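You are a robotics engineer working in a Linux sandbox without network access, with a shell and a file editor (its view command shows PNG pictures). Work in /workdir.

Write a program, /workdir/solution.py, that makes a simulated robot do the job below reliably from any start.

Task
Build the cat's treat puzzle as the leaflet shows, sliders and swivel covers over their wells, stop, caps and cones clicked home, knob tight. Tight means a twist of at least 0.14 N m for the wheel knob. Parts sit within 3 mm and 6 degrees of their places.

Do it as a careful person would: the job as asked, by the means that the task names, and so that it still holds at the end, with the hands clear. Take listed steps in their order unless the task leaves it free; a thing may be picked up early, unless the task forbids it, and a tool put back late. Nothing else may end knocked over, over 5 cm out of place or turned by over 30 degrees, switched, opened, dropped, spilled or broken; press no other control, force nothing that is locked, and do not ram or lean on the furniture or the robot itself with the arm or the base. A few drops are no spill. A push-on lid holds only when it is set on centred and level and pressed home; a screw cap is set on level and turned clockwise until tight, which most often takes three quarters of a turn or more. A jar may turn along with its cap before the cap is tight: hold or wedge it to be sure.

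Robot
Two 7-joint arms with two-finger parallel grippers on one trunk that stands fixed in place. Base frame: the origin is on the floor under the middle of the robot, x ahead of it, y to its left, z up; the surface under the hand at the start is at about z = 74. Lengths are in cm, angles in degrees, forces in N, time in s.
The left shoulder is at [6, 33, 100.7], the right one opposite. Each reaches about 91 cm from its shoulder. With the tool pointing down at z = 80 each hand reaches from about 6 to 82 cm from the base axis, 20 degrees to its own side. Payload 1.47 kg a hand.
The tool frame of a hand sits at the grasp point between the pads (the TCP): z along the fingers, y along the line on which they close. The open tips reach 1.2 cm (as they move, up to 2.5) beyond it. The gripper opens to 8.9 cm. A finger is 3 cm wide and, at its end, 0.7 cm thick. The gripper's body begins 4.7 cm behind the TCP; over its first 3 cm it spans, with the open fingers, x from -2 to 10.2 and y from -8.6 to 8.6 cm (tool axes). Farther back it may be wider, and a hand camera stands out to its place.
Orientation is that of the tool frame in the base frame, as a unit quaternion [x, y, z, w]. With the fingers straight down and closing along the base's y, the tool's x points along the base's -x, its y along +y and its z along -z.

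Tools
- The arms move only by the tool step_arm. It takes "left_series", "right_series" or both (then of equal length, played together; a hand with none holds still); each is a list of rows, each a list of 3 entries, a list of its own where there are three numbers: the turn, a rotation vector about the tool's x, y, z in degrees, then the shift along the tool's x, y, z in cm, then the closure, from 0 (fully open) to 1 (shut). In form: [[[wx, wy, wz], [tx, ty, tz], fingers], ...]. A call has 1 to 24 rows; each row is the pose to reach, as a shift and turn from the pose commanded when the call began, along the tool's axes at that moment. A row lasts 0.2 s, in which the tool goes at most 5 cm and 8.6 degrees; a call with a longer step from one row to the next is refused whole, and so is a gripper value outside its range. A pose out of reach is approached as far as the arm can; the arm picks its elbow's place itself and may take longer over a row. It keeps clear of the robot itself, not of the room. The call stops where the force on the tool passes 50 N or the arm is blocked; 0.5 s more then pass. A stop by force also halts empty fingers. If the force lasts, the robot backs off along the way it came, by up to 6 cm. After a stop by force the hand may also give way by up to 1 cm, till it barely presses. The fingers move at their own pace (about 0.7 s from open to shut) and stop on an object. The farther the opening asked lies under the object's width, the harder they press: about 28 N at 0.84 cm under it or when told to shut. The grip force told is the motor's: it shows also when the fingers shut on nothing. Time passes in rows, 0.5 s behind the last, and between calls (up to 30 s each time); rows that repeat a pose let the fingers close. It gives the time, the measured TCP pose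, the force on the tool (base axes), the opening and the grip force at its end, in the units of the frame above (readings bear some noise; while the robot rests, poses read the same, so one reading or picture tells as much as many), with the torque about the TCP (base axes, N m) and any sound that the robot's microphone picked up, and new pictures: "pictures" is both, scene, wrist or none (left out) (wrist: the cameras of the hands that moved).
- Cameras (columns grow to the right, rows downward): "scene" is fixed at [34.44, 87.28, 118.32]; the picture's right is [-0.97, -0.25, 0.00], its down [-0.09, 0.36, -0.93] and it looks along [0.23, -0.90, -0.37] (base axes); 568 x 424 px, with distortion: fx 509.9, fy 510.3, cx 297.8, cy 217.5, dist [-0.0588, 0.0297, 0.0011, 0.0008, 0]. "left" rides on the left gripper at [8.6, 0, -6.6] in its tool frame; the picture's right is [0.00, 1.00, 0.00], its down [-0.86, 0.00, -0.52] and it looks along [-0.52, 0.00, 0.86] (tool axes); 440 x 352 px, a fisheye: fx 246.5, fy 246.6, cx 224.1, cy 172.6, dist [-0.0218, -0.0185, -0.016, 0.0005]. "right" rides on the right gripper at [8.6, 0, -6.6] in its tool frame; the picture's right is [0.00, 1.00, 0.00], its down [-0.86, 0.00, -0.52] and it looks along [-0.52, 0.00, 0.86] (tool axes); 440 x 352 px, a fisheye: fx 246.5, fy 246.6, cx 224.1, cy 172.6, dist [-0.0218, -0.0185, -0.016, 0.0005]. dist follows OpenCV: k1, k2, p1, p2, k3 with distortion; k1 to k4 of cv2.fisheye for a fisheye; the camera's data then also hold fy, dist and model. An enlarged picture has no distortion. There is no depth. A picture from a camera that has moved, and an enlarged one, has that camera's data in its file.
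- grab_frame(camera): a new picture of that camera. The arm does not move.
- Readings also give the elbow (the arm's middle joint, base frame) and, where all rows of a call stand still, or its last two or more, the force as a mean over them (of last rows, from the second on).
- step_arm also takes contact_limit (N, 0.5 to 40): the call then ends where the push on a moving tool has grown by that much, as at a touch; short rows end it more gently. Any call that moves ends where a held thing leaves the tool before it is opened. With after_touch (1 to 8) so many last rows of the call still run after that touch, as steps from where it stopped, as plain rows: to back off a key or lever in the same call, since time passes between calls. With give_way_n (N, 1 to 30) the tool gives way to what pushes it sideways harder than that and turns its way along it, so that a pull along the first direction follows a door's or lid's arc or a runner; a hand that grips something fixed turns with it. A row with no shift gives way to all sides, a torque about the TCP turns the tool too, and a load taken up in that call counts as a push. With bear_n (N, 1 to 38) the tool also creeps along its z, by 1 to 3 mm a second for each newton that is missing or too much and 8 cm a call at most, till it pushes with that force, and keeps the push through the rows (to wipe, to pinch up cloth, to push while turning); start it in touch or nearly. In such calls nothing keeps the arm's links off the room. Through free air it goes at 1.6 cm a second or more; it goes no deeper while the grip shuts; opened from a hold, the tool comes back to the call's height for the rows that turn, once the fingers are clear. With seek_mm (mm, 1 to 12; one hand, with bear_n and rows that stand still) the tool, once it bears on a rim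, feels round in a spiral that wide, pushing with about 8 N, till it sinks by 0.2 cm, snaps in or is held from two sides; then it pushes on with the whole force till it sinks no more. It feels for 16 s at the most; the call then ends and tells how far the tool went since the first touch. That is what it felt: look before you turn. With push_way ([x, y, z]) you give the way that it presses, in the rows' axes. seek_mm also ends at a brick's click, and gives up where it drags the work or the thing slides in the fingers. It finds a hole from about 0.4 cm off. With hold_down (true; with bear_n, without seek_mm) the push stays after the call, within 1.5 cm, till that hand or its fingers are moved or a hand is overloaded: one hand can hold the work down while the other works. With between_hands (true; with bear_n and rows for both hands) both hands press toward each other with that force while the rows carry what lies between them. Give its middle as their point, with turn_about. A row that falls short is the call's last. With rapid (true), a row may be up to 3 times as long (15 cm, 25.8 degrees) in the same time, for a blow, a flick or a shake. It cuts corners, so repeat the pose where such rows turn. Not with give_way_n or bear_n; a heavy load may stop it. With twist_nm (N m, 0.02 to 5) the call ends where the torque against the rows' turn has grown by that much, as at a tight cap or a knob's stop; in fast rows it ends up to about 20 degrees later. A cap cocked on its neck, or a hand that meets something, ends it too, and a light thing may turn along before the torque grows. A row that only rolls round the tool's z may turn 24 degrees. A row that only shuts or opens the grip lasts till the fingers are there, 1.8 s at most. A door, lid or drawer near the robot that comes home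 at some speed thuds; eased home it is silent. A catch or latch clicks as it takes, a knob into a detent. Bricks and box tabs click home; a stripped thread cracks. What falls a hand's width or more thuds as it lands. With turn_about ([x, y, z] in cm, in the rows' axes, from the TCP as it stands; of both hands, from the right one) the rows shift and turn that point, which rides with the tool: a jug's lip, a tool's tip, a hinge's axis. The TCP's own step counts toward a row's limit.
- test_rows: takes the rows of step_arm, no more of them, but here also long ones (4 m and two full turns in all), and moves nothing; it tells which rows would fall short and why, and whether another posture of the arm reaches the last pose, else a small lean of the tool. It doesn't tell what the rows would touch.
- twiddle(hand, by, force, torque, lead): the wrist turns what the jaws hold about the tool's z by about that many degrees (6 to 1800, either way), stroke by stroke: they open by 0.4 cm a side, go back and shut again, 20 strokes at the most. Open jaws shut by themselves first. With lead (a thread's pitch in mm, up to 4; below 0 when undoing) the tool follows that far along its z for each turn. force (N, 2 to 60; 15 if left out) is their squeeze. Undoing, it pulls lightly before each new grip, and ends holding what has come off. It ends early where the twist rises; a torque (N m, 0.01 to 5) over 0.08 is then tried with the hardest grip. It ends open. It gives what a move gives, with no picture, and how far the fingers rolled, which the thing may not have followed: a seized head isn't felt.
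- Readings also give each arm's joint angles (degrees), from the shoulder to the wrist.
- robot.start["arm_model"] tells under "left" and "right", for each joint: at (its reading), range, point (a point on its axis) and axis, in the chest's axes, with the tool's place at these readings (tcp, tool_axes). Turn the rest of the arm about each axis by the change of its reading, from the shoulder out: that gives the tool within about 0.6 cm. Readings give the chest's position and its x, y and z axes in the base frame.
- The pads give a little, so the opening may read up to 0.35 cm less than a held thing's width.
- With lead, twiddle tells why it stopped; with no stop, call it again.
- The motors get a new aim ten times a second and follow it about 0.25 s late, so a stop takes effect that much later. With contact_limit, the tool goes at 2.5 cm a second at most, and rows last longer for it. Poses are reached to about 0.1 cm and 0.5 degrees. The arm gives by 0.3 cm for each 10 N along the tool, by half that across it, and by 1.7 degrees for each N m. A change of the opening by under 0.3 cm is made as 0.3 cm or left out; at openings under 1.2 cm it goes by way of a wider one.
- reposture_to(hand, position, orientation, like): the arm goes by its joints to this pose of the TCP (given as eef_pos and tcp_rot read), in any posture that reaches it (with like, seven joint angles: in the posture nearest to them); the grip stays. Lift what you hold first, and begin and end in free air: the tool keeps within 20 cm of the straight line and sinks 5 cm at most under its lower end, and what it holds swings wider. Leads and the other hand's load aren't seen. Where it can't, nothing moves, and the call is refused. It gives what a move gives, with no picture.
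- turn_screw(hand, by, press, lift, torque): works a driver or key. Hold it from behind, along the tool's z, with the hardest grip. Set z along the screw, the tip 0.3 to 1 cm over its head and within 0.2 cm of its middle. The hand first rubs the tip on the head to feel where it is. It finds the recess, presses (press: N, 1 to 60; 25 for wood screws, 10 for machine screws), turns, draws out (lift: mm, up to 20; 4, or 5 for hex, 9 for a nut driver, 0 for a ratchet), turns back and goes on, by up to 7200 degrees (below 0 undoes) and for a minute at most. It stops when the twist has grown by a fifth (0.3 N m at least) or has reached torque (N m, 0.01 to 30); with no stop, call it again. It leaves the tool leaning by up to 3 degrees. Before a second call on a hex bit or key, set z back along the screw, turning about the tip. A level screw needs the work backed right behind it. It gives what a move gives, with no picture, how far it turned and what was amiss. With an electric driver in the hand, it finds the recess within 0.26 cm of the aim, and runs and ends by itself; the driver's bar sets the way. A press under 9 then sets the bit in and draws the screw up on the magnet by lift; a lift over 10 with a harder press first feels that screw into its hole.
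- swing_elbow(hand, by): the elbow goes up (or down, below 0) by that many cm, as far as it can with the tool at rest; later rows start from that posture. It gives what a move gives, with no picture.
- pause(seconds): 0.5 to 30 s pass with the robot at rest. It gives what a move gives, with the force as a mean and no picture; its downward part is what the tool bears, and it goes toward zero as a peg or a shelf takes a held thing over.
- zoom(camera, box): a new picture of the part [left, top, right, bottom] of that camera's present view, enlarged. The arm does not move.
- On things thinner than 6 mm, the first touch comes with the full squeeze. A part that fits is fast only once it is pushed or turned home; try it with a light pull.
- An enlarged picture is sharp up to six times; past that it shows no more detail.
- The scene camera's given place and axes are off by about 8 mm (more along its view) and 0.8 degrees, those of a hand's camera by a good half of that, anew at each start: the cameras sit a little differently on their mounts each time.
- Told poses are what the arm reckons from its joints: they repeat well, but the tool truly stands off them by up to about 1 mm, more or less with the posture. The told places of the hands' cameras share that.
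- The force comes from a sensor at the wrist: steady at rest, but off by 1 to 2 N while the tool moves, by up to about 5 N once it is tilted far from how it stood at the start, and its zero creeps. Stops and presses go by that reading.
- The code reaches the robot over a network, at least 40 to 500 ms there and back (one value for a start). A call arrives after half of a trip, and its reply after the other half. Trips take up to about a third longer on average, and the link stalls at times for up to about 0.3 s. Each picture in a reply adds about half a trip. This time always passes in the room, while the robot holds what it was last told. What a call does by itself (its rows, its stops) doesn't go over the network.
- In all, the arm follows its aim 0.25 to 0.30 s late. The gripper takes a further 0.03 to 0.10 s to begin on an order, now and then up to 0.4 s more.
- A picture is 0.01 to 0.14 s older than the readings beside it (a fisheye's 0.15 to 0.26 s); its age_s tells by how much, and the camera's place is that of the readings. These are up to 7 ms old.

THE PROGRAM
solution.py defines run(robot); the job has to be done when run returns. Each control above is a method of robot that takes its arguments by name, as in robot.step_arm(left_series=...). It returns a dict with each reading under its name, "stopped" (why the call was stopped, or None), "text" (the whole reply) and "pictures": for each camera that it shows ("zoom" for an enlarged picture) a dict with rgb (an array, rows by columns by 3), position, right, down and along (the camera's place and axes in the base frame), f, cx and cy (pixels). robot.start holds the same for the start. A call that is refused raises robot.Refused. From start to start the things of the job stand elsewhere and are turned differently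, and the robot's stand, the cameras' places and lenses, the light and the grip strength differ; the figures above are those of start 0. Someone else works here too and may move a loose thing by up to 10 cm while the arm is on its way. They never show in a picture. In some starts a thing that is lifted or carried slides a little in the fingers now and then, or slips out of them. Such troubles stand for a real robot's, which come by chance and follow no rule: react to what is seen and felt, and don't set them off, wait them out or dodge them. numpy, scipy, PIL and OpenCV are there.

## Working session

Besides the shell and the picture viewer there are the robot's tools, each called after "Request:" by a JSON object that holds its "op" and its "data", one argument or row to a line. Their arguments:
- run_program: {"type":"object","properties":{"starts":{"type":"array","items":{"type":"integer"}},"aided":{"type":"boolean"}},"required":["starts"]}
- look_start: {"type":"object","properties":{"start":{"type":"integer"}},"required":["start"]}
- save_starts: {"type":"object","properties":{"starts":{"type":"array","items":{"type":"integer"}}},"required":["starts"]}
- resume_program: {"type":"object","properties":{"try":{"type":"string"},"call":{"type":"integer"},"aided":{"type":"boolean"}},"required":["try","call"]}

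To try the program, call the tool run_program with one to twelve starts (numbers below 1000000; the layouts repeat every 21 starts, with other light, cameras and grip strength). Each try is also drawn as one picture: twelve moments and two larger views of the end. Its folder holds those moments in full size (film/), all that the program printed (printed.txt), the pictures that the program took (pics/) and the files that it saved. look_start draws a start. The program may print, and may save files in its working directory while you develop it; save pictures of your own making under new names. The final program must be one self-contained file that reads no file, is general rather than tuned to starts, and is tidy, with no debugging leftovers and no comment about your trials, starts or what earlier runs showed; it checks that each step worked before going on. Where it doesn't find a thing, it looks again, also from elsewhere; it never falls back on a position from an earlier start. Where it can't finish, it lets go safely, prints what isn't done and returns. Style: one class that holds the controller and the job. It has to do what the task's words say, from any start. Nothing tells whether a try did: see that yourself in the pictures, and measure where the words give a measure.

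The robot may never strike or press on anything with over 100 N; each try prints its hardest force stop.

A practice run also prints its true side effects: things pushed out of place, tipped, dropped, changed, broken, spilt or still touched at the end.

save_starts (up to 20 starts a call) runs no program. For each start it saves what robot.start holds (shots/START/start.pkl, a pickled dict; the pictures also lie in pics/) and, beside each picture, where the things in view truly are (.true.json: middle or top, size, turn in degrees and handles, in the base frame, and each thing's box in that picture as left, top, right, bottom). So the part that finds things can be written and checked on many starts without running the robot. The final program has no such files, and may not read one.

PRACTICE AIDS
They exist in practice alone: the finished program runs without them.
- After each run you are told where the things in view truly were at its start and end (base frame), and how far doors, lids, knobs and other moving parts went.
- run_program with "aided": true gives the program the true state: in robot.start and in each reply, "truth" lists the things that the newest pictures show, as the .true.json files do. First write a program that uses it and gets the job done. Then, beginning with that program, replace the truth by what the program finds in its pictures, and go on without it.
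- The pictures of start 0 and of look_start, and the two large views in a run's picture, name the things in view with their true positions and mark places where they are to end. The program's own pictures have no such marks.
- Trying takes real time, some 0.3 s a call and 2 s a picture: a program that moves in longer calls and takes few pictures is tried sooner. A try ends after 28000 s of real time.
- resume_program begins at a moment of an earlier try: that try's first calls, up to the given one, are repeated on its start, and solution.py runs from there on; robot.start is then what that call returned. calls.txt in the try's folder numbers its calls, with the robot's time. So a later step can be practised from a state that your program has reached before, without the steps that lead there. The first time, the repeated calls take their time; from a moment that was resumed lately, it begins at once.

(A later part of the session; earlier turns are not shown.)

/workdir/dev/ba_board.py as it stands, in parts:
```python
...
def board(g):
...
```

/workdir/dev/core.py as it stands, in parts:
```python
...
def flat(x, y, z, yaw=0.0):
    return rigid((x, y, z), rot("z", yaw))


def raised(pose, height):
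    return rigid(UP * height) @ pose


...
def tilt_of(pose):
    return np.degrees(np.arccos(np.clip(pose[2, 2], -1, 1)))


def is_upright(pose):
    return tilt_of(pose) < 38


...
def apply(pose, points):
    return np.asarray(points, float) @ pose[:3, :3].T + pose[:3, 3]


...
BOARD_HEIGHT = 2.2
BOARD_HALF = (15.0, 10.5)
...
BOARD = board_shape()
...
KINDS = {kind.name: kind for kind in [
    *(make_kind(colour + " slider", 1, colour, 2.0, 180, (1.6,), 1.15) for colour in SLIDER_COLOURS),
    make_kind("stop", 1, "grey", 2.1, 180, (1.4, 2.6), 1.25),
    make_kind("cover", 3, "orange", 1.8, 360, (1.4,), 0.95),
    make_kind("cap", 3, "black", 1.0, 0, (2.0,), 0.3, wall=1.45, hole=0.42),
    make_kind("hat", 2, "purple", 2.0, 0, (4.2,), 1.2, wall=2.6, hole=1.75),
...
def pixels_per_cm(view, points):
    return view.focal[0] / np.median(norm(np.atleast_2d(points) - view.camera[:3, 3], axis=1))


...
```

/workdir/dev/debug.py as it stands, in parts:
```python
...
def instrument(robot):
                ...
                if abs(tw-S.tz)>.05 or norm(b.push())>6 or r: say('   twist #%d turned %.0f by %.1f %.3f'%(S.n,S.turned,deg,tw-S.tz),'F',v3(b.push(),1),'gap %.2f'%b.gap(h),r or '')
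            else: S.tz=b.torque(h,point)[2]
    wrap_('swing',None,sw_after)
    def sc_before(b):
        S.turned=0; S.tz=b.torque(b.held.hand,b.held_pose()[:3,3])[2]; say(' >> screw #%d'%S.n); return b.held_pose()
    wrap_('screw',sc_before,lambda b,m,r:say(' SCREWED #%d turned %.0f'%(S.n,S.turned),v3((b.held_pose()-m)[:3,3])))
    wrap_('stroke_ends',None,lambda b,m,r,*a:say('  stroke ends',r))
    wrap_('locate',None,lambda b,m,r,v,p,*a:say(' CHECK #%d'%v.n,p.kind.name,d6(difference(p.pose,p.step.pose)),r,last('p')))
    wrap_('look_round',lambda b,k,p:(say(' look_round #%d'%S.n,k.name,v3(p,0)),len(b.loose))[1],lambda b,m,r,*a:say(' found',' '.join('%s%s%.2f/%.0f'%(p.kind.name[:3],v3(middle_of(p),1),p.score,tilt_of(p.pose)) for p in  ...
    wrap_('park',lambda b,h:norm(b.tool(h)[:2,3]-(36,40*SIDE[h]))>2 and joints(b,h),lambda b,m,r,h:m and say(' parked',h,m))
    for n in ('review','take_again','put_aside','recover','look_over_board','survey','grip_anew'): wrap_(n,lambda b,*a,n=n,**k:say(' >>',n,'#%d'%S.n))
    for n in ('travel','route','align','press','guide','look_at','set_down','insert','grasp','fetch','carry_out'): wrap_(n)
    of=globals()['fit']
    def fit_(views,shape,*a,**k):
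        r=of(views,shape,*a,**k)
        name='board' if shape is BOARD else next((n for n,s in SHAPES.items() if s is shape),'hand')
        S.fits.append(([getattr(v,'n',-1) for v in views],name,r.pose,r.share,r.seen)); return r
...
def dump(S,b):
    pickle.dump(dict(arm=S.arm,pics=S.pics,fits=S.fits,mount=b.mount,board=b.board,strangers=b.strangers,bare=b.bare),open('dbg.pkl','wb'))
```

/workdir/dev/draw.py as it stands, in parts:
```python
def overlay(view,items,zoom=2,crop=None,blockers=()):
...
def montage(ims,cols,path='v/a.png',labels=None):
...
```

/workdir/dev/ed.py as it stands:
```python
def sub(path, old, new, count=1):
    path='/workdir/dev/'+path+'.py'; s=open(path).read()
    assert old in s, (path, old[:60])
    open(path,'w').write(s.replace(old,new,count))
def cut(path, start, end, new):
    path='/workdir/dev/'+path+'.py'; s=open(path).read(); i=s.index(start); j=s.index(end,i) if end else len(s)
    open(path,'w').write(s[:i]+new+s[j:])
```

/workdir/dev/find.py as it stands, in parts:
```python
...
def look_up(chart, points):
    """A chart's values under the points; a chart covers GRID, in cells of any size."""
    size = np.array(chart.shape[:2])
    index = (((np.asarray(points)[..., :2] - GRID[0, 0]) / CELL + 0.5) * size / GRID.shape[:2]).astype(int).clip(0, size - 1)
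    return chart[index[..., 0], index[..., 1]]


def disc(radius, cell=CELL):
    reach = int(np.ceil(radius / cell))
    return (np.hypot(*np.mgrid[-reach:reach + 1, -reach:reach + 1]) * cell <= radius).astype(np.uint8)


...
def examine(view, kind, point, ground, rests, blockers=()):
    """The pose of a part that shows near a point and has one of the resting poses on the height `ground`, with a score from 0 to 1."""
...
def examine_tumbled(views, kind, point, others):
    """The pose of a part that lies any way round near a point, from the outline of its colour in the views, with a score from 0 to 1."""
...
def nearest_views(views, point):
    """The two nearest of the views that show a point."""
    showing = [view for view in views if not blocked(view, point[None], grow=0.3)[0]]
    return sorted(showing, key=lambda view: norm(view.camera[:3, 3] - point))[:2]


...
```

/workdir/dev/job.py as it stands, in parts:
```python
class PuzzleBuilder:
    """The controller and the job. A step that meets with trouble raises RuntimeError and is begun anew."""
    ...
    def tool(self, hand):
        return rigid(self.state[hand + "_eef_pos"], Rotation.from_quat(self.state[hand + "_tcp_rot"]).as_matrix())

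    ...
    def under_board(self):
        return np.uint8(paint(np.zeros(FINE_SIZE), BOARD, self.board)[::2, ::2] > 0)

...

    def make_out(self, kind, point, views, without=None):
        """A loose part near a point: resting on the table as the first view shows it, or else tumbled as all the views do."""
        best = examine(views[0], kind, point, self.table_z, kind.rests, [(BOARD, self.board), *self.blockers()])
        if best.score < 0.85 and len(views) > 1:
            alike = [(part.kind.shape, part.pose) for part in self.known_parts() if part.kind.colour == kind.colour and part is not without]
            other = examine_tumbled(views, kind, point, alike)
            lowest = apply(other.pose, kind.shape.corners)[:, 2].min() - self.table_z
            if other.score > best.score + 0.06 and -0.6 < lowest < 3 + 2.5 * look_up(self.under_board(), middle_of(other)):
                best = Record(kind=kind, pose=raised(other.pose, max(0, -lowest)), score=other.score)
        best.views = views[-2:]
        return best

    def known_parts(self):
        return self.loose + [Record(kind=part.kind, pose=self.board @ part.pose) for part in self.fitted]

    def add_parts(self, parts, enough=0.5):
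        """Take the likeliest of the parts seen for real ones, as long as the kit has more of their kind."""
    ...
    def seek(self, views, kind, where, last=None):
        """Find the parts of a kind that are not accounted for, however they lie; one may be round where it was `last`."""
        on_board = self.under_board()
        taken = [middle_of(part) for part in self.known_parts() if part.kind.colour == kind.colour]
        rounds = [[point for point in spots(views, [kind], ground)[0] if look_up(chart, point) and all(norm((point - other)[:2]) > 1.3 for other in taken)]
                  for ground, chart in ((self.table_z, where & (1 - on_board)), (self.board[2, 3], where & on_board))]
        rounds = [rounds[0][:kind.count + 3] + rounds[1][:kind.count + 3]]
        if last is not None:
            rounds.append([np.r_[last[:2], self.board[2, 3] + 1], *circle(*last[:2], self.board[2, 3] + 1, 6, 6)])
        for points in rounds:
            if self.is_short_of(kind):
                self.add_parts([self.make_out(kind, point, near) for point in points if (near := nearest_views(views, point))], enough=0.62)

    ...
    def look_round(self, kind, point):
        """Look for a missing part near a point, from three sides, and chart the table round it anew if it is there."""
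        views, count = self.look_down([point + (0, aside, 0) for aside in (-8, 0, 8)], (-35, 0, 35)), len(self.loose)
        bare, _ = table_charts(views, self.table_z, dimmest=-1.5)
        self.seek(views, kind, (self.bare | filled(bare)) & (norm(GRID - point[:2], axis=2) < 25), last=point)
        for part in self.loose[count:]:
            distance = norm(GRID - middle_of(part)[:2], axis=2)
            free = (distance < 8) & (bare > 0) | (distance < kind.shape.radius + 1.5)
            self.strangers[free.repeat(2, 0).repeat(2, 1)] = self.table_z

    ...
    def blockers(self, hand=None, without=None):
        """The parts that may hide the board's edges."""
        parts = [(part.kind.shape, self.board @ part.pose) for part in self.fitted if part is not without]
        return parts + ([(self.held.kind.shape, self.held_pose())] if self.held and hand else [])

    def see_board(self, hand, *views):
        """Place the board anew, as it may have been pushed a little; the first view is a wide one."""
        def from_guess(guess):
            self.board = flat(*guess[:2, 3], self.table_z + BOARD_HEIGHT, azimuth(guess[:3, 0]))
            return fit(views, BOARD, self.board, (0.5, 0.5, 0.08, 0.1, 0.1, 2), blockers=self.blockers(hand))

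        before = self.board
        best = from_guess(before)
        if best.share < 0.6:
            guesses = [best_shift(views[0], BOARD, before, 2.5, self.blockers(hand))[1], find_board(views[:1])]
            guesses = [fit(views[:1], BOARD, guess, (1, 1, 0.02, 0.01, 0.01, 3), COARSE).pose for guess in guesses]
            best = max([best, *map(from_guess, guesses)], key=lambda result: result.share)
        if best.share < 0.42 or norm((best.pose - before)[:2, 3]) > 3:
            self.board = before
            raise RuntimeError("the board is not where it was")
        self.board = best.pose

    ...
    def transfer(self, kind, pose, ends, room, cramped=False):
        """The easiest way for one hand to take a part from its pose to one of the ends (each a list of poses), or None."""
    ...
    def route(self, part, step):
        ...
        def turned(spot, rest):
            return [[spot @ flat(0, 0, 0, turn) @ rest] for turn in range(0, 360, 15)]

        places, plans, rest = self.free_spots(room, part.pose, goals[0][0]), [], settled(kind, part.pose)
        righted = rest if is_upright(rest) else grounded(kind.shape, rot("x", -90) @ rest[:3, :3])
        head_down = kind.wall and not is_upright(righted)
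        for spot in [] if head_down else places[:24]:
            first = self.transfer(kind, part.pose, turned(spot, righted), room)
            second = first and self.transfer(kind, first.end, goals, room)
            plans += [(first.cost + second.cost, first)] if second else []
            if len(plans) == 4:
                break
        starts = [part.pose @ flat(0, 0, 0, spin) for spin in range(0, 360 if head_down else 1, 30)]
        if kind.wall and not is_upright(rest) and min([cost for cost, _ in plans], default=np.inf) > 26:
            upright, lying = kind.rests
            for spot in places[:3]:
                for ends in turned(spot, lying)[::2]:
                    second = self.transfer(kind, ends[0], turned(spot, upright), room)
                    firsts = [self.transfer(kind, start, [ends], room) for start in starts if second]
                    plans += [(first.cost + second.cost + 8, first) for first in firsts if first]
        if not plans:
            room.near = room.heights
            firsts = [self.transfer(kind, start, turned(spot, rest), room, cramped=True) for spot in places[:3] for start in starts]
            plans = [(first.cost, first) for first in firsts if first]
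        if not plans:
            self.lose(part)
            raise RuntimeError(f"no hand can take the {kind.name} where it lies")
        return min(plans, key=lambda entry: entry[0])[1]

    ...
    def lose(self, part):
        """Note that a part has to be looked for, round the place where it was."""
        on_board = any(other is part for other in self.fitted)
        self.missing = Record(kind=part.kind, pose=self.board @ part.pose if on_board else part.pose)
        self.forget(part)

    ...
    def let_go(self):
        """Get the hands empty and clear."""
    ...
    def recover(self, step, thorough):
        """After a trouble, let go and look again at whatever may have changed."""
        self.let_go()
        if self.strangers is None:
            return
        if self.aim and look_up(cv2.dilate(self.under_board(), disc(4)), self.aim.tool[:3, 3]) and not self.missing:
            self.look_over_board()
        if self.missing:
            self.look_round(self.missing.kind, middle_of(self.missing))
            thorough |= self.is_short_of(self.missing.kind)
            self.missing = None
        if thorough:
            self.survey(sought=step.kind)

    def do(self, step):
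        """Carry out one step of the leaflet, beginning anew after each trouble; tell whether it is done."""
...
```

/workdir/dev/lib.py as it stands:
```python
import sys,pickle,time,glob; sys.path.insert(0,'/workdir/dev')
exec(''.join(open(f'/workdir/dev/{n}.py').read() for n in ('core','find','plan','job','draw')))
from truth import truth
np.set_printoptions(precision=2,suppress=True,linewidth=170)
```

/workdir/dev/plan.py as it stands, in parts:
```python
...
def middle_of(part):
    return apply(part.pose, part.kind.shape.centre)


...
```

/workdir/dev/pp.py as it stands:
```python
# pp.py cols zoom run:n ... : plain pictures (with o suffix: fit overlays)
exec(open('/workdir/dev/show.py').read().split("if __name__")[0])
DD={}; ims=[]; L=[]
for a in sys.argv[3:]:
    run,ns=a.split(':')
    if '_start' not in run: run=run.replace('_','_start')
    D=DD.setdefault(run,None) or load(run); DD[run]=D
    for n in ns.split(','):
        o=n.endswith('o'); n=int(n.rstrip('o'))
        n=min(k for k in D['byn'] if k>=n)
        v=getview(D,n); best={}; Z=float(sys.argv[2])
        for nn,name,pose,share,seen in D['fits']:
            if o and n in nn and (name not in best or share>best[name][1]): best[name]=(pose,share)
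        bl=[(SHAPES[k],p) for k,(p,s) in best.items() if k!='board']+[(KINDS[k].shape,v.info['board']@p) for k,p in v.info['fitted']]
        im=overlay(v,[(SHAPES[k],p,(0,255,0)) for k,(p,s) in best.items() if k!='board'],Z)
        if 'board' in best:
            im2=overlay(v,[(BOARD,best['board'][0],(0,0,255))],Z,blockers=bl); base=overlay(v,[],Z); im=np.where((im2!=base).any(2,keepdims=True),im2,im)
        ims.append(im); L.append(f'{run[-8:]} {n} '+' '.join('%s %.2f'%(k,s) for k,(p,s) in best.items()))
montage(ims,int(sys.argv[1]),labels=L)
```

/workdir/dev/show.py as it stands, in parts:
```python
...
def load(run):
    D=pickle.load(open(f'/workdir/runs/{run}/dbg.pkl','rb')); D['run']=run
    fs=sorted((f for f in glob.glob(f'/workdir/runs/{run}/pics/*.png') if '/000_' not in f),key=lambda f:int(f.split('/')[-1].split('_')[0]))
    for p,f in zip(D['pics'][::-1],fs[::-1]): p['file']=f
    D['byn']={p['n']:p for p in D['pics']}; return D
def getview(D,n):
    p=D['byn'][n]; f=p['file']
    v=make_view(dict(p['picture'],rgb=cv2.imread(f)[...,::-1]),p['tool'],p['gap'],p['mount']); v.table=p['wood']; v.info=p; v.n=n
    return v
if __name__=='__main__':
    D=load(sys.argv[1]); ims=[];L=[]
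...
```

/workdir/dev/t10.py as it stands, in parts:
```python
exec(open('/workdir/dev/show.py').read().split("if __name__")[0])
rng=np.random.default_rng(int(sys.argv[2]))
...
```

```bash
cd /workdir; for s in 7 10; do echo "--- $s"; grep -E '!!|>> (put|take|surv)|leant|REFUSED|found|DROPPED|END|^==|picked.*relay' runs/015_start$s/log.txt | grep -v '(test)' | sed 's/RuntimeError//; s/gap.*//' | cut -c1-150; done
```

```text
--- 7
== red slider #2 t=7
 >> survey #2
 DROPPED #53 red slider [ 65.  -14.8  82.6] [ 9.  -7.5  6.4]
 found red[62.4 -10.6 78.6]0.88/4
 picked right relay[56 -8] pitch 1 cost 0.9 
== stop #104 t=186
 DROPPED #111 stop [ 65.7 -15.8  82.3] [ 9.9 -6.8  6.1]
 found sto[69.1 8.2 75.4]0.72/0
!! route #120 ('no hand can take the stop where it lies')
 found sto[81.8 6.9 75.4]0.71/0
!! route #130 ('no hand can take the stop where it lies')
 found sto[68.9 7.2 75.3]0.65/0
!! route #137 ('no hand can take the stop where it lies')
 found sto[90.8 14.9 75.3]0.78/0
 >> survey #144
!! inspect #166 ('the stop is not where it was')
 found sto[81.5 -19.1 75.4]0.68/0
!! route #172 ('no hand can take the stop where it lies')
 found 
 >> survey #179
!! route #201 ('no hand can take the stop where it lies')
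 found sto[89.8 -23.4 75.4]0.87/0
!! inspect #211 ('the stop is not where it was')
== cover #211 t=411
 DROPPED #224 cover [76.7  6.5 83.5] [-12.3   3.9   7.3]
 found cov[77.1 8.8 75.3]0.84/0
!! route #232 ('no hand can take the cover where it lies')
 found cov[77.1 8.6 75.3]0.89/0
!! route #239 ('no hand can take the cover where it lies')
 found cov[77.1 8.6 75.3]0.89/0
!! route #246 ('no hand can take the cover where it lies')
 found cov[77.2 8.6 75.3]0.86/0
 >> survey #253
!! insert #348 ('the cover does not go in')
 >> put_aside #349
!! insert #458 ('the cover does not go in')
 >> put_aside #459
!! insert #564 ('the cover does not go in')
 >> put_aside #565
!! insert #638 ('the cover does not go in')
== cap #638 t=911
 DROPPED #646 cap [79.7  6.9 82.8] [-12.3   8.    6.6]
 found cap[79.8 11.4 74.9]0.77/0
!! press #692 ('the cap does not click home')
!! press #721 ('the cap does not click home')
== hat #749 t=1084
 DROPPED #757 hat [68.8  3.5 81.9] [-9.2 -3.   5.7]
 found hat[63.7 -0.4 76.1]0.76/90
!! route #766 ('no hand can take the hat where it lies')
 found hat[64.6 -0.7 78.7]0.91/72
 picked left relay[48 8] pitch -18 cost 9.4 
== cone #817 t=1193
 picked left relay[52 -24] pitch -35 cost 11.9 
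 DROPPED #866 cone [ 64.2 -12.2  81.1] [ 6.3 -8.1  4.9]
 found 
 >> survey #875
 picked right relay[46 -21] pitch 0 cost 0.0 
 picked right relay[46 -21] pitch -0 cost 0.0 
 picked right relay[48 -20] pitch -30 cost 10.6 
== wheel #970 t=1447
 DROPPED #978 wheel [ 77.5 -14.6  85.7] [9.  5.2 9.3]
 found whe[80.6 -22.9 75.3]0.70/0
!! grasp #990 ('the fingers met something over the wheel')
!! inspect #997 ('the wheel is not where it was')
 found whe[80.7 -23.1 75.3]0.68/0
== knob #1033 t=1548
 DROPPED #1043 knob [ 77.3 -13.6  84.8] [7.9 5.1 8.5]
 found kno[76.9 -20.1 75.0]0.96/0
!! route #1051 ('no hand can take the knob where it lies')
 found kno[76.9 -20.3 75.0]0.96/0
!! route #1058 ('no hand can take the knob where it lies')
 found kno[76.9 -20.3 75.0]0.97/0
!! route #1065 ('no hand can take the knob where it lies')
 found kno[76.9 -20.2 75.0]0.99/0
 >> survey #1072
!! route #1094 ('no hand can take the knob where it lies')
 found 
 >> survey #1103
!! route #1122 ('no hand can take the knob where it lies')
 found 
 >> survey #1131
!! route #1150 ('no hand can take the knob where it lies')
 found 
 >> survey #1159
!! route #1179 ('no hand can take the knob where it lies')
END calls 1179 real 2068 cpu 222
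--- 10
== red slider #2 t=7
 >> survey #2
 DROPPED #49 red slider [63.9 -4.9 82.7] [ 8.5 -7.7  6.5]
 found red[64.1 -3.6 77.9]0.70/16
 picked right relay[52 -20] pitch 1 cost 1.0 
!! see_board #87 ('the board is not where it was')
 >> put_aside #88
!! see_board #104 ('the board is not where it was')
 >> put_aside #105
!! see_board #121 ('the board is not where it was')
 >> put_aside #122
 >> survey #129
== stop #180 t=364
 DROPPED #187 stop [62.6 -6.  82.6] [ 8.7 -7.5  6.3]
 found sto[62.2 -5.0 78.0]0.84/16
 picked right relay[56 -20] pitch -7 cost 2.9 
== cover #244 t=489
 DROPPED #253 cover [74.1 15.  83.4] [-12.3   4.1   7.2]
 found cov[74.1 20.2 75.2]0.86/0
== cap #282 t=555
 DROPPED #292 cap [73.7 14.3 82.9] [-11.5   3.8   6.7]
 found cap[68.4 10.9 77.0]0.74/96
!! grasp #308 ('the fingers did not close on the cap')
!! inspect #320 ('the cap is not where it was')
 found cap[68.6 11.0 77.0]0.80/11
 picked left relay[52 8] pitch -0 cost 2.0 
 picked left relay[52 13] pitch -0 cost 0.2 
== hat #394 t=764
 DROPPED #405 hat [66.   1.4 82.1] [ 1.4 -4.1  5.9]
 found hat[75.3 -11.3 75.4]0.83/0
!! route #418 ('no hand can take the hat where it lies')
 found hat[74.4 -10.6 77.6]0.94/2
 picked right relay[45 3] pitch -35 cost 11.7 
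== cone #488 t=952
 picked right relay[56 -26] pitch 40 cost 11.4 
 picked right relay[56 -28] pitch 55 cost 10.2 
 DROPPED #531 cone [64.8 -6.1 82.8] [ 8.8 -5.4  6.7]
 found con[62.1 -17.7 75.1]0.88/90
 picked right relay[56 -22] pitch 20 cost 4.3 
 picked right relay[56 -16] pitch -35 cost 10.8 
== wheel #613 t=1176
 DROPPED #625 wheel [74.6 -6.6 85.5] [9.3 4.6 9.3]
 found whe[72.0 -13.7 75.3]0.76/0
!! inspect #635 ('the wheel is not where it was')
 found 
 >> survey #642
 >> survey #664
!! fetch #685 ('no wheel could be fetched')
 >> survey #692
!! inspect #713 ('the wheel is not where it was')
 found whe[71.8 -13.8 76.5]0.84/15
 >> survey #720
!! inspect #745 ('the wheel is not where it was')
 found whe[71.8 -13.8 76.6]0.85/17
 picked right relay[56 -16] pitch -2 cost 2.1 
== knob #786 t=1524
 DROPPED #796 knob [75.1 -5.2 84.8] [7.9 5.  8.5]
 found kno[72.7 -4.9 78.1]0.92/4
 picked left relay[56 -20] pitch 15 cost 4.5 
END calls 846 real 1689 cpu 141
```

```bash
cd /workdir; sed -n '/found red/,/put_aside #105/p' runs/015_start10/log.txt | cut -c1-170 | head -40; echo; sed -n '/DROPPED #282/,/survey #292/p' runs/015_start3/log.txt | cut -c1-170;  sed -n '/== cone/,/survey #492/p' runs/015_start3/log.txt | cut -c1-170; sed -n '/DROPPED #866/,/survey #875/p' runs/015_start7/log.txt | cut -c1-170; python3 dev/pp.py 4 1 015_10:86o,87o,104o 015_3:285,288,290,487,489,491 015_7:869,871,873
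```

```text
 found red[64.1 -3.6 77.9]0.70/16
   make_out [63, 59, 61] red slider [64 -4 78] -> [64.2 -3.7 77.9] tilt 9 score 0.69
 inspect #63 right [64.20 -3.66 77.92] moved [0.12 -0.05 -0.02] score 0.69 tilt 9
 #65 r step contact=6 [63.80 -3.62 80.27] F [0.3 0.2 0.7] Tz 0.01 gap 2.99  
 #67 r step  [63.78 -3.82 81.13] F [3.2 2.3 -6.8] Tz -0.06 gap 1.66  
 picked right relay[52 -20] pitch 1 cost 1.0 gap 1.66 [-0 45 36 89 -39 49 -39]
 parked right [-16 17 32 125 -14 41 11]
 held #72 [-0.10 0.10 0.08][-0.0 0.9 2.1] sh 0.86/84 x1
 #73 r step contact=5 [52.12 -19.89 78.51] F [0.1 0.3 0.3] Tz 0.00 gap 1.58  
 #74 r step contact=3 [52.19 -19.86 77.77] F [0.2 0.5 0.5] Tz 0.01 gap 1.58 TOUCH 
 parked right [1 16 15 124 -6 42 3]
 inspect #80 left [52.15 -19.84 75.37] moved [0.08 0.16 0.04] score 0.96 tilt 0
 #82 l step contact=6 [52.05 -19.63 77.90] F [-0.7 0.5 -0.1] Tz 0.01 gap 2.99  
 picked left final pitch 10 cost 2.6 gap 1.58 [32 53 24 73 -18 49 -18]
 held #86 [0.01 0.05 0.06][0.4 -0.5 0.1] sh 0.94/82 x1
!! see_board #87 RuntimeError('the board is not where it was')
 >> recover #87
 #88 r paus seconds=1 [36.04 -39.97 107.98] F [0.2 0.5 0.7] Tz 0.02 gap 2.38  
 >> put_aside #88
 #89 l step contact=15 [63.84 -5.10 86.80] F [0.3 -0.2 0.1] Tz 0.01 gap 1.58  
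 #91 l step contact=5 [55.84 -15.80 78.66] F [-0.2 0.2 0.3] Tz -0.01 gap 1.58  
 #92 l step contact=3 [55.80 -15.84 77.94] F [0.2 0.2 0.5] Tz -0.02 gap 1.58 TOUCH 
 inspect #97 left [55.96 -15.97 75.28] moved [0.01 0.06 -0.02] score 0.93 tilt 0
 #99 l step contact=6 [55.94 -15.79 77.81] F [-0.2 0.1 0.2] Tz 0.00 gap 2.95  
 picked left final pitch 10 cost 4.2 gap 1.58 [31 51 18 75 -16 47 -9]
 held #103 [-0.02 0.05 -0.02][0.2 -1.1 0.6] sh 0.82/92 x1
!! see_board #104 RuntimeError('the board is not where it was')
 >> recover #104
 #105 r paus seconds=1 [36.03 -39.98 107.98] F [0.2 0.4 0.6] Tz 0.01 gap 2.38  
 >> put_aside #105

 DROPPED #282 cover [37.3 -0.3 82.9] [-10.    5.9   6.6]
!! travel #283 RuntimeError('the left arm was stopped: the held thing left the tool (test)')
 >> recover #283
 #284 r paus seconds=1 [36.01 -39.97 107.99] F [0.2 0.8 -0.5] Tz 0.01 gap 0.00  
 look_round #285 cover [37 2 81]
   make_out [292, 290] cover [43 6 75] -> [43.0 4.6 75.2] tilt 0 score 0.62
   make_out [290, 292] cover [37 2 77] -> [37.6 1.4 75.2] tilt 0 score 0.00
   make_out [290, 292] cover [43 5 77] -> [43.5 4.9 75.2] tilt 0 score 0.56
   make_out [290, 292] cover [32 5 77] -> [33.1 5.0 75.2] tilt 0 score 0.35
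   make_out [290, 288] cover [32 -1 77] -> [33.3 -2.0 75.2] tilt 0 score 0.00
   make_out [288, 290] cover [37 -4 77] -> [36.0 -3.0 75.2] tilt 0 score 0.00
   make_out [290, 288] cover [43 -1 77] -> [42.6 -1.7 75.2] tilt 0 score 0.00
 found 
 >> survey #292
== cone #476 t=974
 inspect #478 right [71.88 -21.25 75.21] moved [0.07 0.02 0.09] score 0.98 tilt 90
 #480 r step contact=6 [71.88 -21.28 76.77] F [0.3 0.7 -0.2] Tz 0.00 gap 5.41  
!! grasp #481 RuntimeError('the fingers did not close on the cone')
 >> recover #481
!! inspect #485 RuntimeError('the cone is not where it was')
 >> recover #485
 look_round #485 cone [72 -21 75]
  elbow #487 swing right [20 -28 126] [26 21 -18 105 -11 41 49]
   make_out [490, 488] cone [72 -21 77] -> [71.8 -20.5 75.1] tilt 90 score 0.00
   make_out [490, 492] cone [77 -18 77] -> [77.5 -16.0 75.1] tilt 90 score 0.00
   make_out [492, 490] cone [72 -15 77] -> [71.3 -15.3 76.0] tilt 0 score 0.00
   make_out [490, 488] cone [67 -18 77] -> [65.1 -18.7 75.1] tilt 90 score 0.00
   make_out [488, 490] cone [72 -27 77] -> [72.2 -28.8 76.0] tilt 0 score 0.00
   make_out [490, 488] cone [77 -24 77] -> [80.8 -25.8 75.1] tilt 90 score 0.00
 found 
 >> survey #492
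 DROPPED #866 cone [ 64.2 -12.2  81.1] [ 6.3 -8.1  4.9]
!! travel #867 RuntimeError('the right arm was stopped: the held thing left the tool (test)')
 >> recover #867
 #868 r paus seconds=1 [64.14 -12.23 81.13] F [0.0 0.2 0.1] Tz 0.00 gap 0.00  
 look_round #869 cone [64 -12 80]
   make_out [873, 875] cone [64 -12 77] -> [64.1 -12.2 76.0] tilt 0 score 0.00
   make_out [873, 875] cone [69 -9 77] -> [70.0 -7.3 76.1] tilt 0 score 0.00
   make_out [875, 873] cone [64 -6 77] -> [64.1 -6.3 76.0] tilt 0 score 0.00
   make_out [873, 871] cone [59 -9 77] -> [59.6 -8.4 75.2] tilt 90 score 0.00
   make_out [873, 871] cone [59 -15 77] -> [59.9 -15.6 75.2] tilt 90 score 0.00
   make_out [871, 873] cone [64 -18 77] -> [64.2 -18.1 76.0] tilt 0 score 0.00
   make_out [873, 871] cone [69 -15 77] -> [70.2 -16.6 76.0] tilt 0 score 0.00
 found 
 >> survey #875
```

View /workdir/v/a.png

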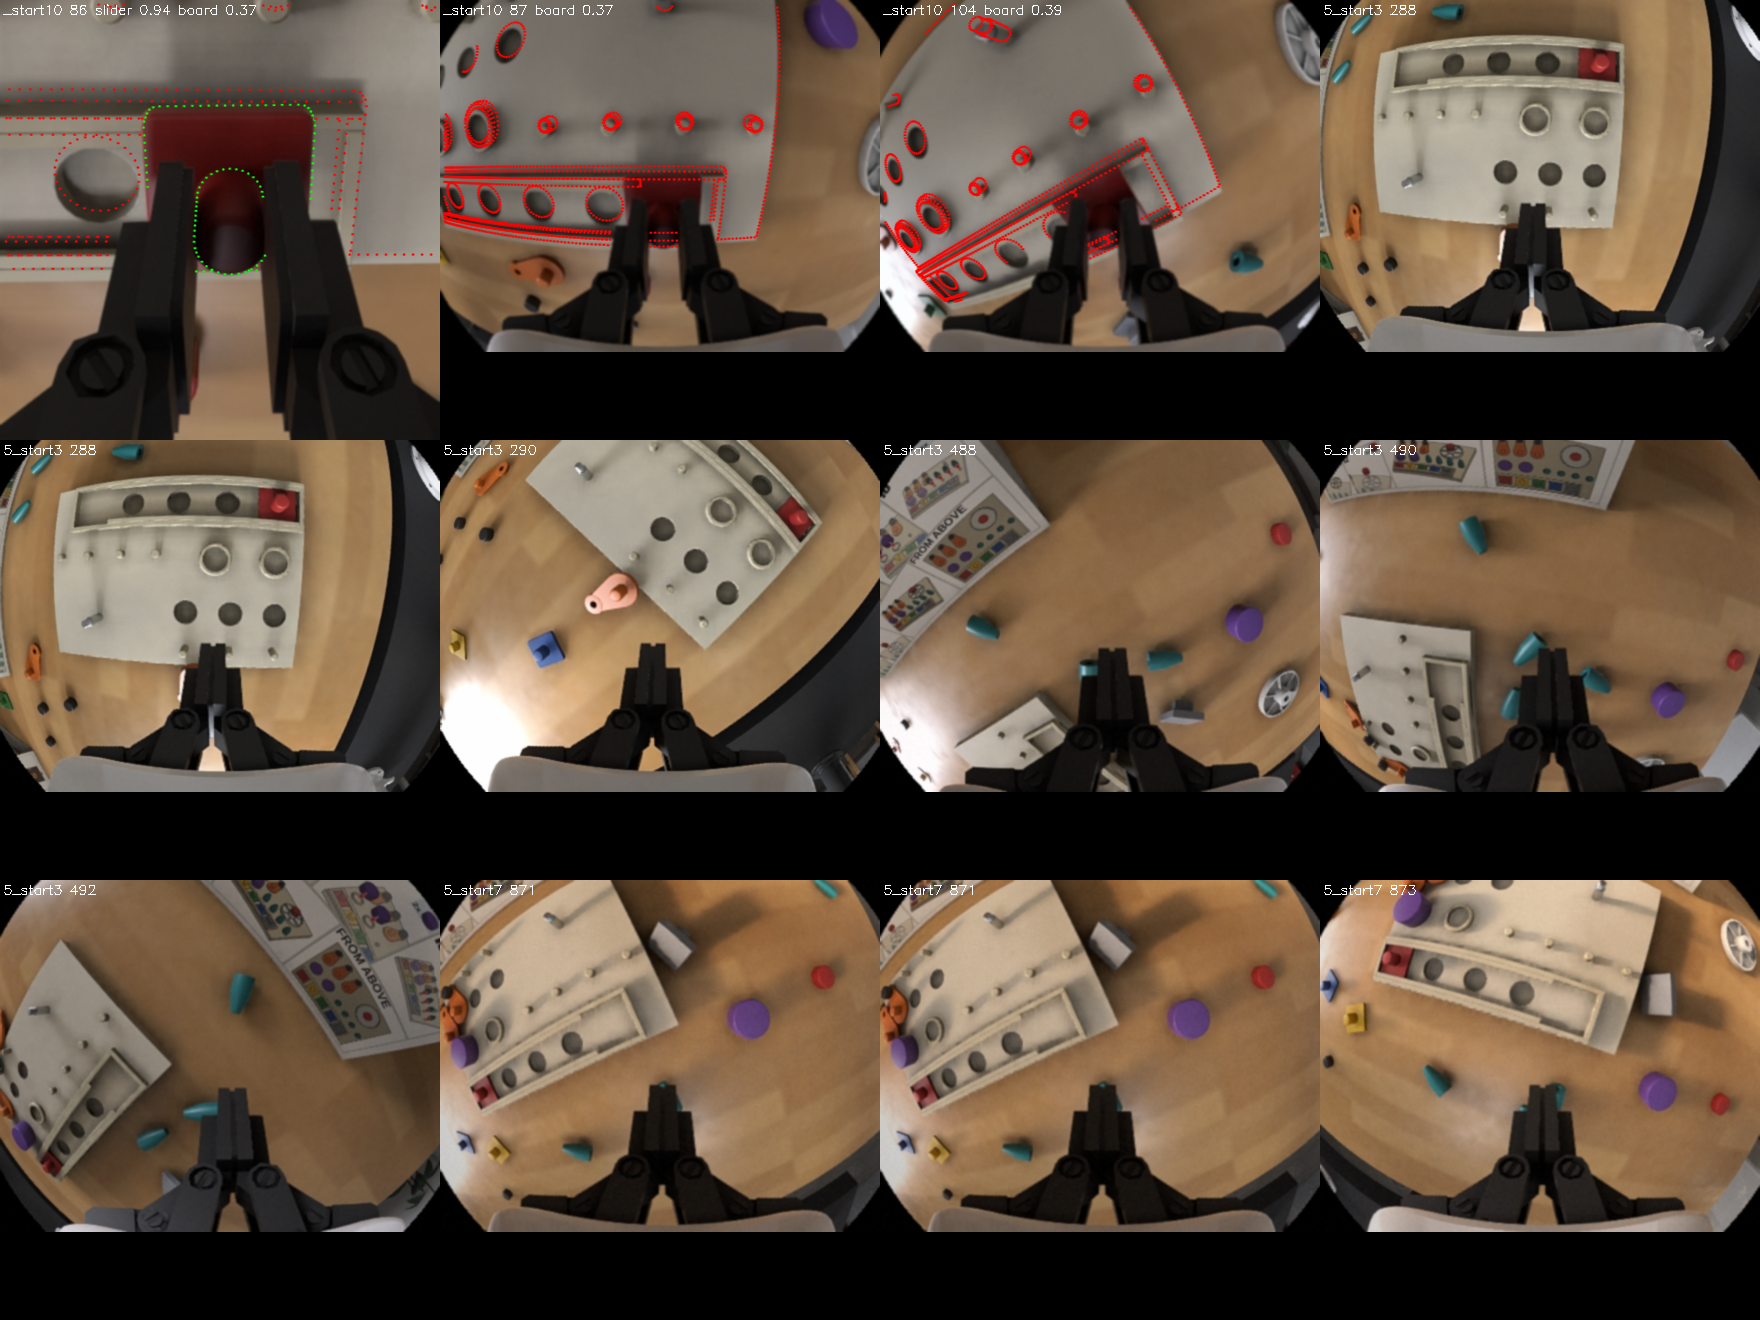

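```bash
cd /workdir; cat > /tmp/e3.py <<'EOF'
exec(open('/workdir/dev/ed.py').read())
cut('job','    def make_out(','    def known_parts','''    def is_possible(self, part):
        """Whether a part could rest so: low, and neither within the table nor within the board."""
        points = apply(inv(self.board) @ part.pose, part.kind.shape.points)
        over_board = (np.abs(points[:, :2]) < np.subtract(BOARD_HALF, 0.3)).all(1)
        return -0.5 < (points[:, 2] + BOARD_HEIGHT * ~over_board).min() < 3.2

    def make_out(self, kind, point, views, without=None):
        """A loose part near a point: resting on the table as the first view shows it, or else tumbled as all the views do."""
        best = examine(views[0], kind, point, self.table_z, kind.rests, [(BOARD, self.board), *self.blockers()])
        best.score *= self.is_possible(best)
        if best.score < 0.85 and len(views) > 1:
            alike = [(part.kind.shape, part.pose) for part in self.known_parts() if part.kind.colour == kind.colour and part is not without]
            other = examine_tumbled(views, kind, point, alike)
            if other.score > best.score + 0.03 and self.is_possible(other):
                best = other
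                best.pose = raised(best.pose, max(0, self.table_z - apply(best.pose, kind.shape.corners)[:, 2].min()))
        best.views = views[-2:]
        return best

''')
sub('job','''                self.add_parts([self.make_out(kind, point, near) for point in points if (near := nearest_views(views, point))], enough=0.62)''',
'''                nearest = [(point, nearest_views(views, point)) for point in points]
                self.add_parts([self.make_out(kind, point, near[first:]) for point, near in nearest for first in range(len(near))], enough=0.62)''')
sub('job','(-35, 0, 35))','(30, 0, -30))')
sub('job','''        if not plans:
            self.lose(part)
''','''        if not plans:
            self.ghosts.append(part)
            self.lose(part)
''')
sub('job','''            second = first and self.transfer(kind, first.end, goals, room)''','''            second = first and (self.transfer(kind, first.end, goals, room) if is_upright(righted) else first)''')
sub('job','''        self.let_go()
        if self.strangers is None:
            return
        if self.aim and look_up(cv2.dilate(self.under_board(), disc(4)), self.aim.tool[:3, 3]) and not self.missing:''','''        aim = self.aim
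        self.let_go()
        if self.strangers is None:
            return
        if aim and look_up(cv2.dilate(self.under_board(), disc(4)), aim.tool[:3, 3]) and not self.missing:''')
sub('job','''            best = max([best, *map(from_guess, guesses)], key=lambda result: result.share)
''','''            best = max([best, *(from_guess(guess @ flat(0, aside, 0)) for guess in guesses for aside in (0, -0.5, 0.5))], key=lambda result: result.share)
''')
EOF
python3 /tmp/e3.py
cat > dev/t11.py <<'EOF'
# replay of look_round searches: t11.py run:n ...
exec(open('/workdir/dev/show.py').read().split("if __name__")[0])
import re
def stub(D,info):
    b=PuzzleBuilder.__new__(PuzzleBuilder)
    b.shoulder={'left':np.array([6,33,100.7]),'right':np.array([6,-33,100.7])}
    b.board=info['board']; b.strangers=D['strangers'].copy(); b.bare=D['bare']; b.table_z=info['z']; b.aim=None; b.bad_aims=[]; b.held=None; b.ghosts=[]
    b.loose=[Record(kind=KINDS[n],pose=p,score=1,views=[]) for n,p in info['loose']]; b.fitted=[Record(kind=KINDS[n],pose=p) for n,p in info['fitted']]
    return b
if __name__=='__main__':
  ims=[];L=[];DD={}
  for a in sys.argv[1:]:
    run,ns=a.split(':'); run=run.replace('_','_start'); D=load(run); log=open(f'/workdir/runs/{run}/log.txt').read()
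    for n in ns.split(','):
        n,name,pt=next(m.groups() for m in re.finditer(r'look_round #(\d+) ([a-z ]+) \[(.*)\]',log) if int(m[1])>=int(n)); n=int(n); pt=np.array(pt.split(),float); kind=KINDS[name]
        vs=[getview(D,k) for k in sorted(D['byn']) if k>n][:3] if False else [getview(D,k) for k in [k for k in sorted(D['byn']) if k>n][:3]]
        b=stub(D,vs[0].info); b.look_down=lambda *a:vs; c=len(b.loose); res=[]
        om=b.make_out
        def mo(*a,**k):
            r=om(*a,**k); res.append(r); return r
        b.make_out=mo; t=time.time(); b.look_round(kind,pt)
        f=lambda p:'%s%.2f/%.0f'%(middle_of(p).round(1),p.score,tilt_of(p.pose))
        print(run[-7:],n,name,'%.0fs'%(time.time()-t),'FOUND',[f(p) for p in b.loose[c:]],'others',[f(p) for p in sorted(res,key=lambda p:-p.score)[:3] if p.score>.4 and all(norm(middle_of(p)-middle_of(q))>1.5 for q in b.loose[c:])],flush=True)
        p=(b.loose[c:] or [max(res,key=lambda p:p.score)])[0]; m=middle_of(p)
        for v in (p.views*2)[:2]:
            im=overlay(v,[(kind.shape,p.pose,(0,255,0))],22/pixels_per_cm(v,m),crop=(m,130)); ims.append(im if im.size else np.zeros((9,9,3),np.uint8)); L.append('%s %d %.2f'%(run[-2:],n,p.score))
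  montage(ims,6,labels=L)
EOF
python3 dev/t11.py 015_3:98,282,339,622 015_7:111,224,757,978,1043 015_10:49,292,405,625 015_1:50
```

```text
_start3 101 stop 5s FOUND ['[ 60.1 -22.7  75.4]0.93/133'] others ['[ 60.4 -26.   75.3]0.47/0']
_start3 285 cover 10s FOUND [] others []
_start3 342 cap 7s FOUND ['[32.3  9.6 75. ]0.82/90'] others ['[ 53.3 -16.3  76.7]0.43/37']
_start3 624 wheel 12s FOUND ['[ 50.  -18.7  76.8]0.65/14'] others ['[ 49.1 -16.8  77.5]0.45/121']
_start7 114 stop 16s FOUND [] others ['[ 70.5 -23.9  75.4]0.57/0', '[ 70.1 -23.5  76.2]0.56/105', '[ 90.6 -24.8  75.4]0.48/0']
_start7 226 cover 3s FOUND ['[76.9  8.5 77.4]0.90/5'] others []
_start7 760 hat 1s FOUND ['[64.6 -0.8 78.3]0.81/65'] others []
_start7 980 wheel 10s FOUND [] others []
_start7 1045 knob 2s FOUND ['[ 76.5 -20.2  77.4]0.95/8'] others []
start10 52 red slider 2s FOUND ['[64.  -3.6 78. ]0.70/16'] others []
start10 295 cap 5s FOUND ['[68.4 10.9 77. ]0.74/96'] others []
start10 408 hat 4s FOUND [] others []
start10 627 wheel 10s FOUND [] others ['[ 96.2 -16.   75.3]0.47/0', '[ 92.5 -14.9  75.3]0.45/0', '[ 72.8 -11.1  77.8]0.45/118']
_start1 53 red slider 2s FOUND ['[64.6  7.7 77.4]0.87/6'] others []
```

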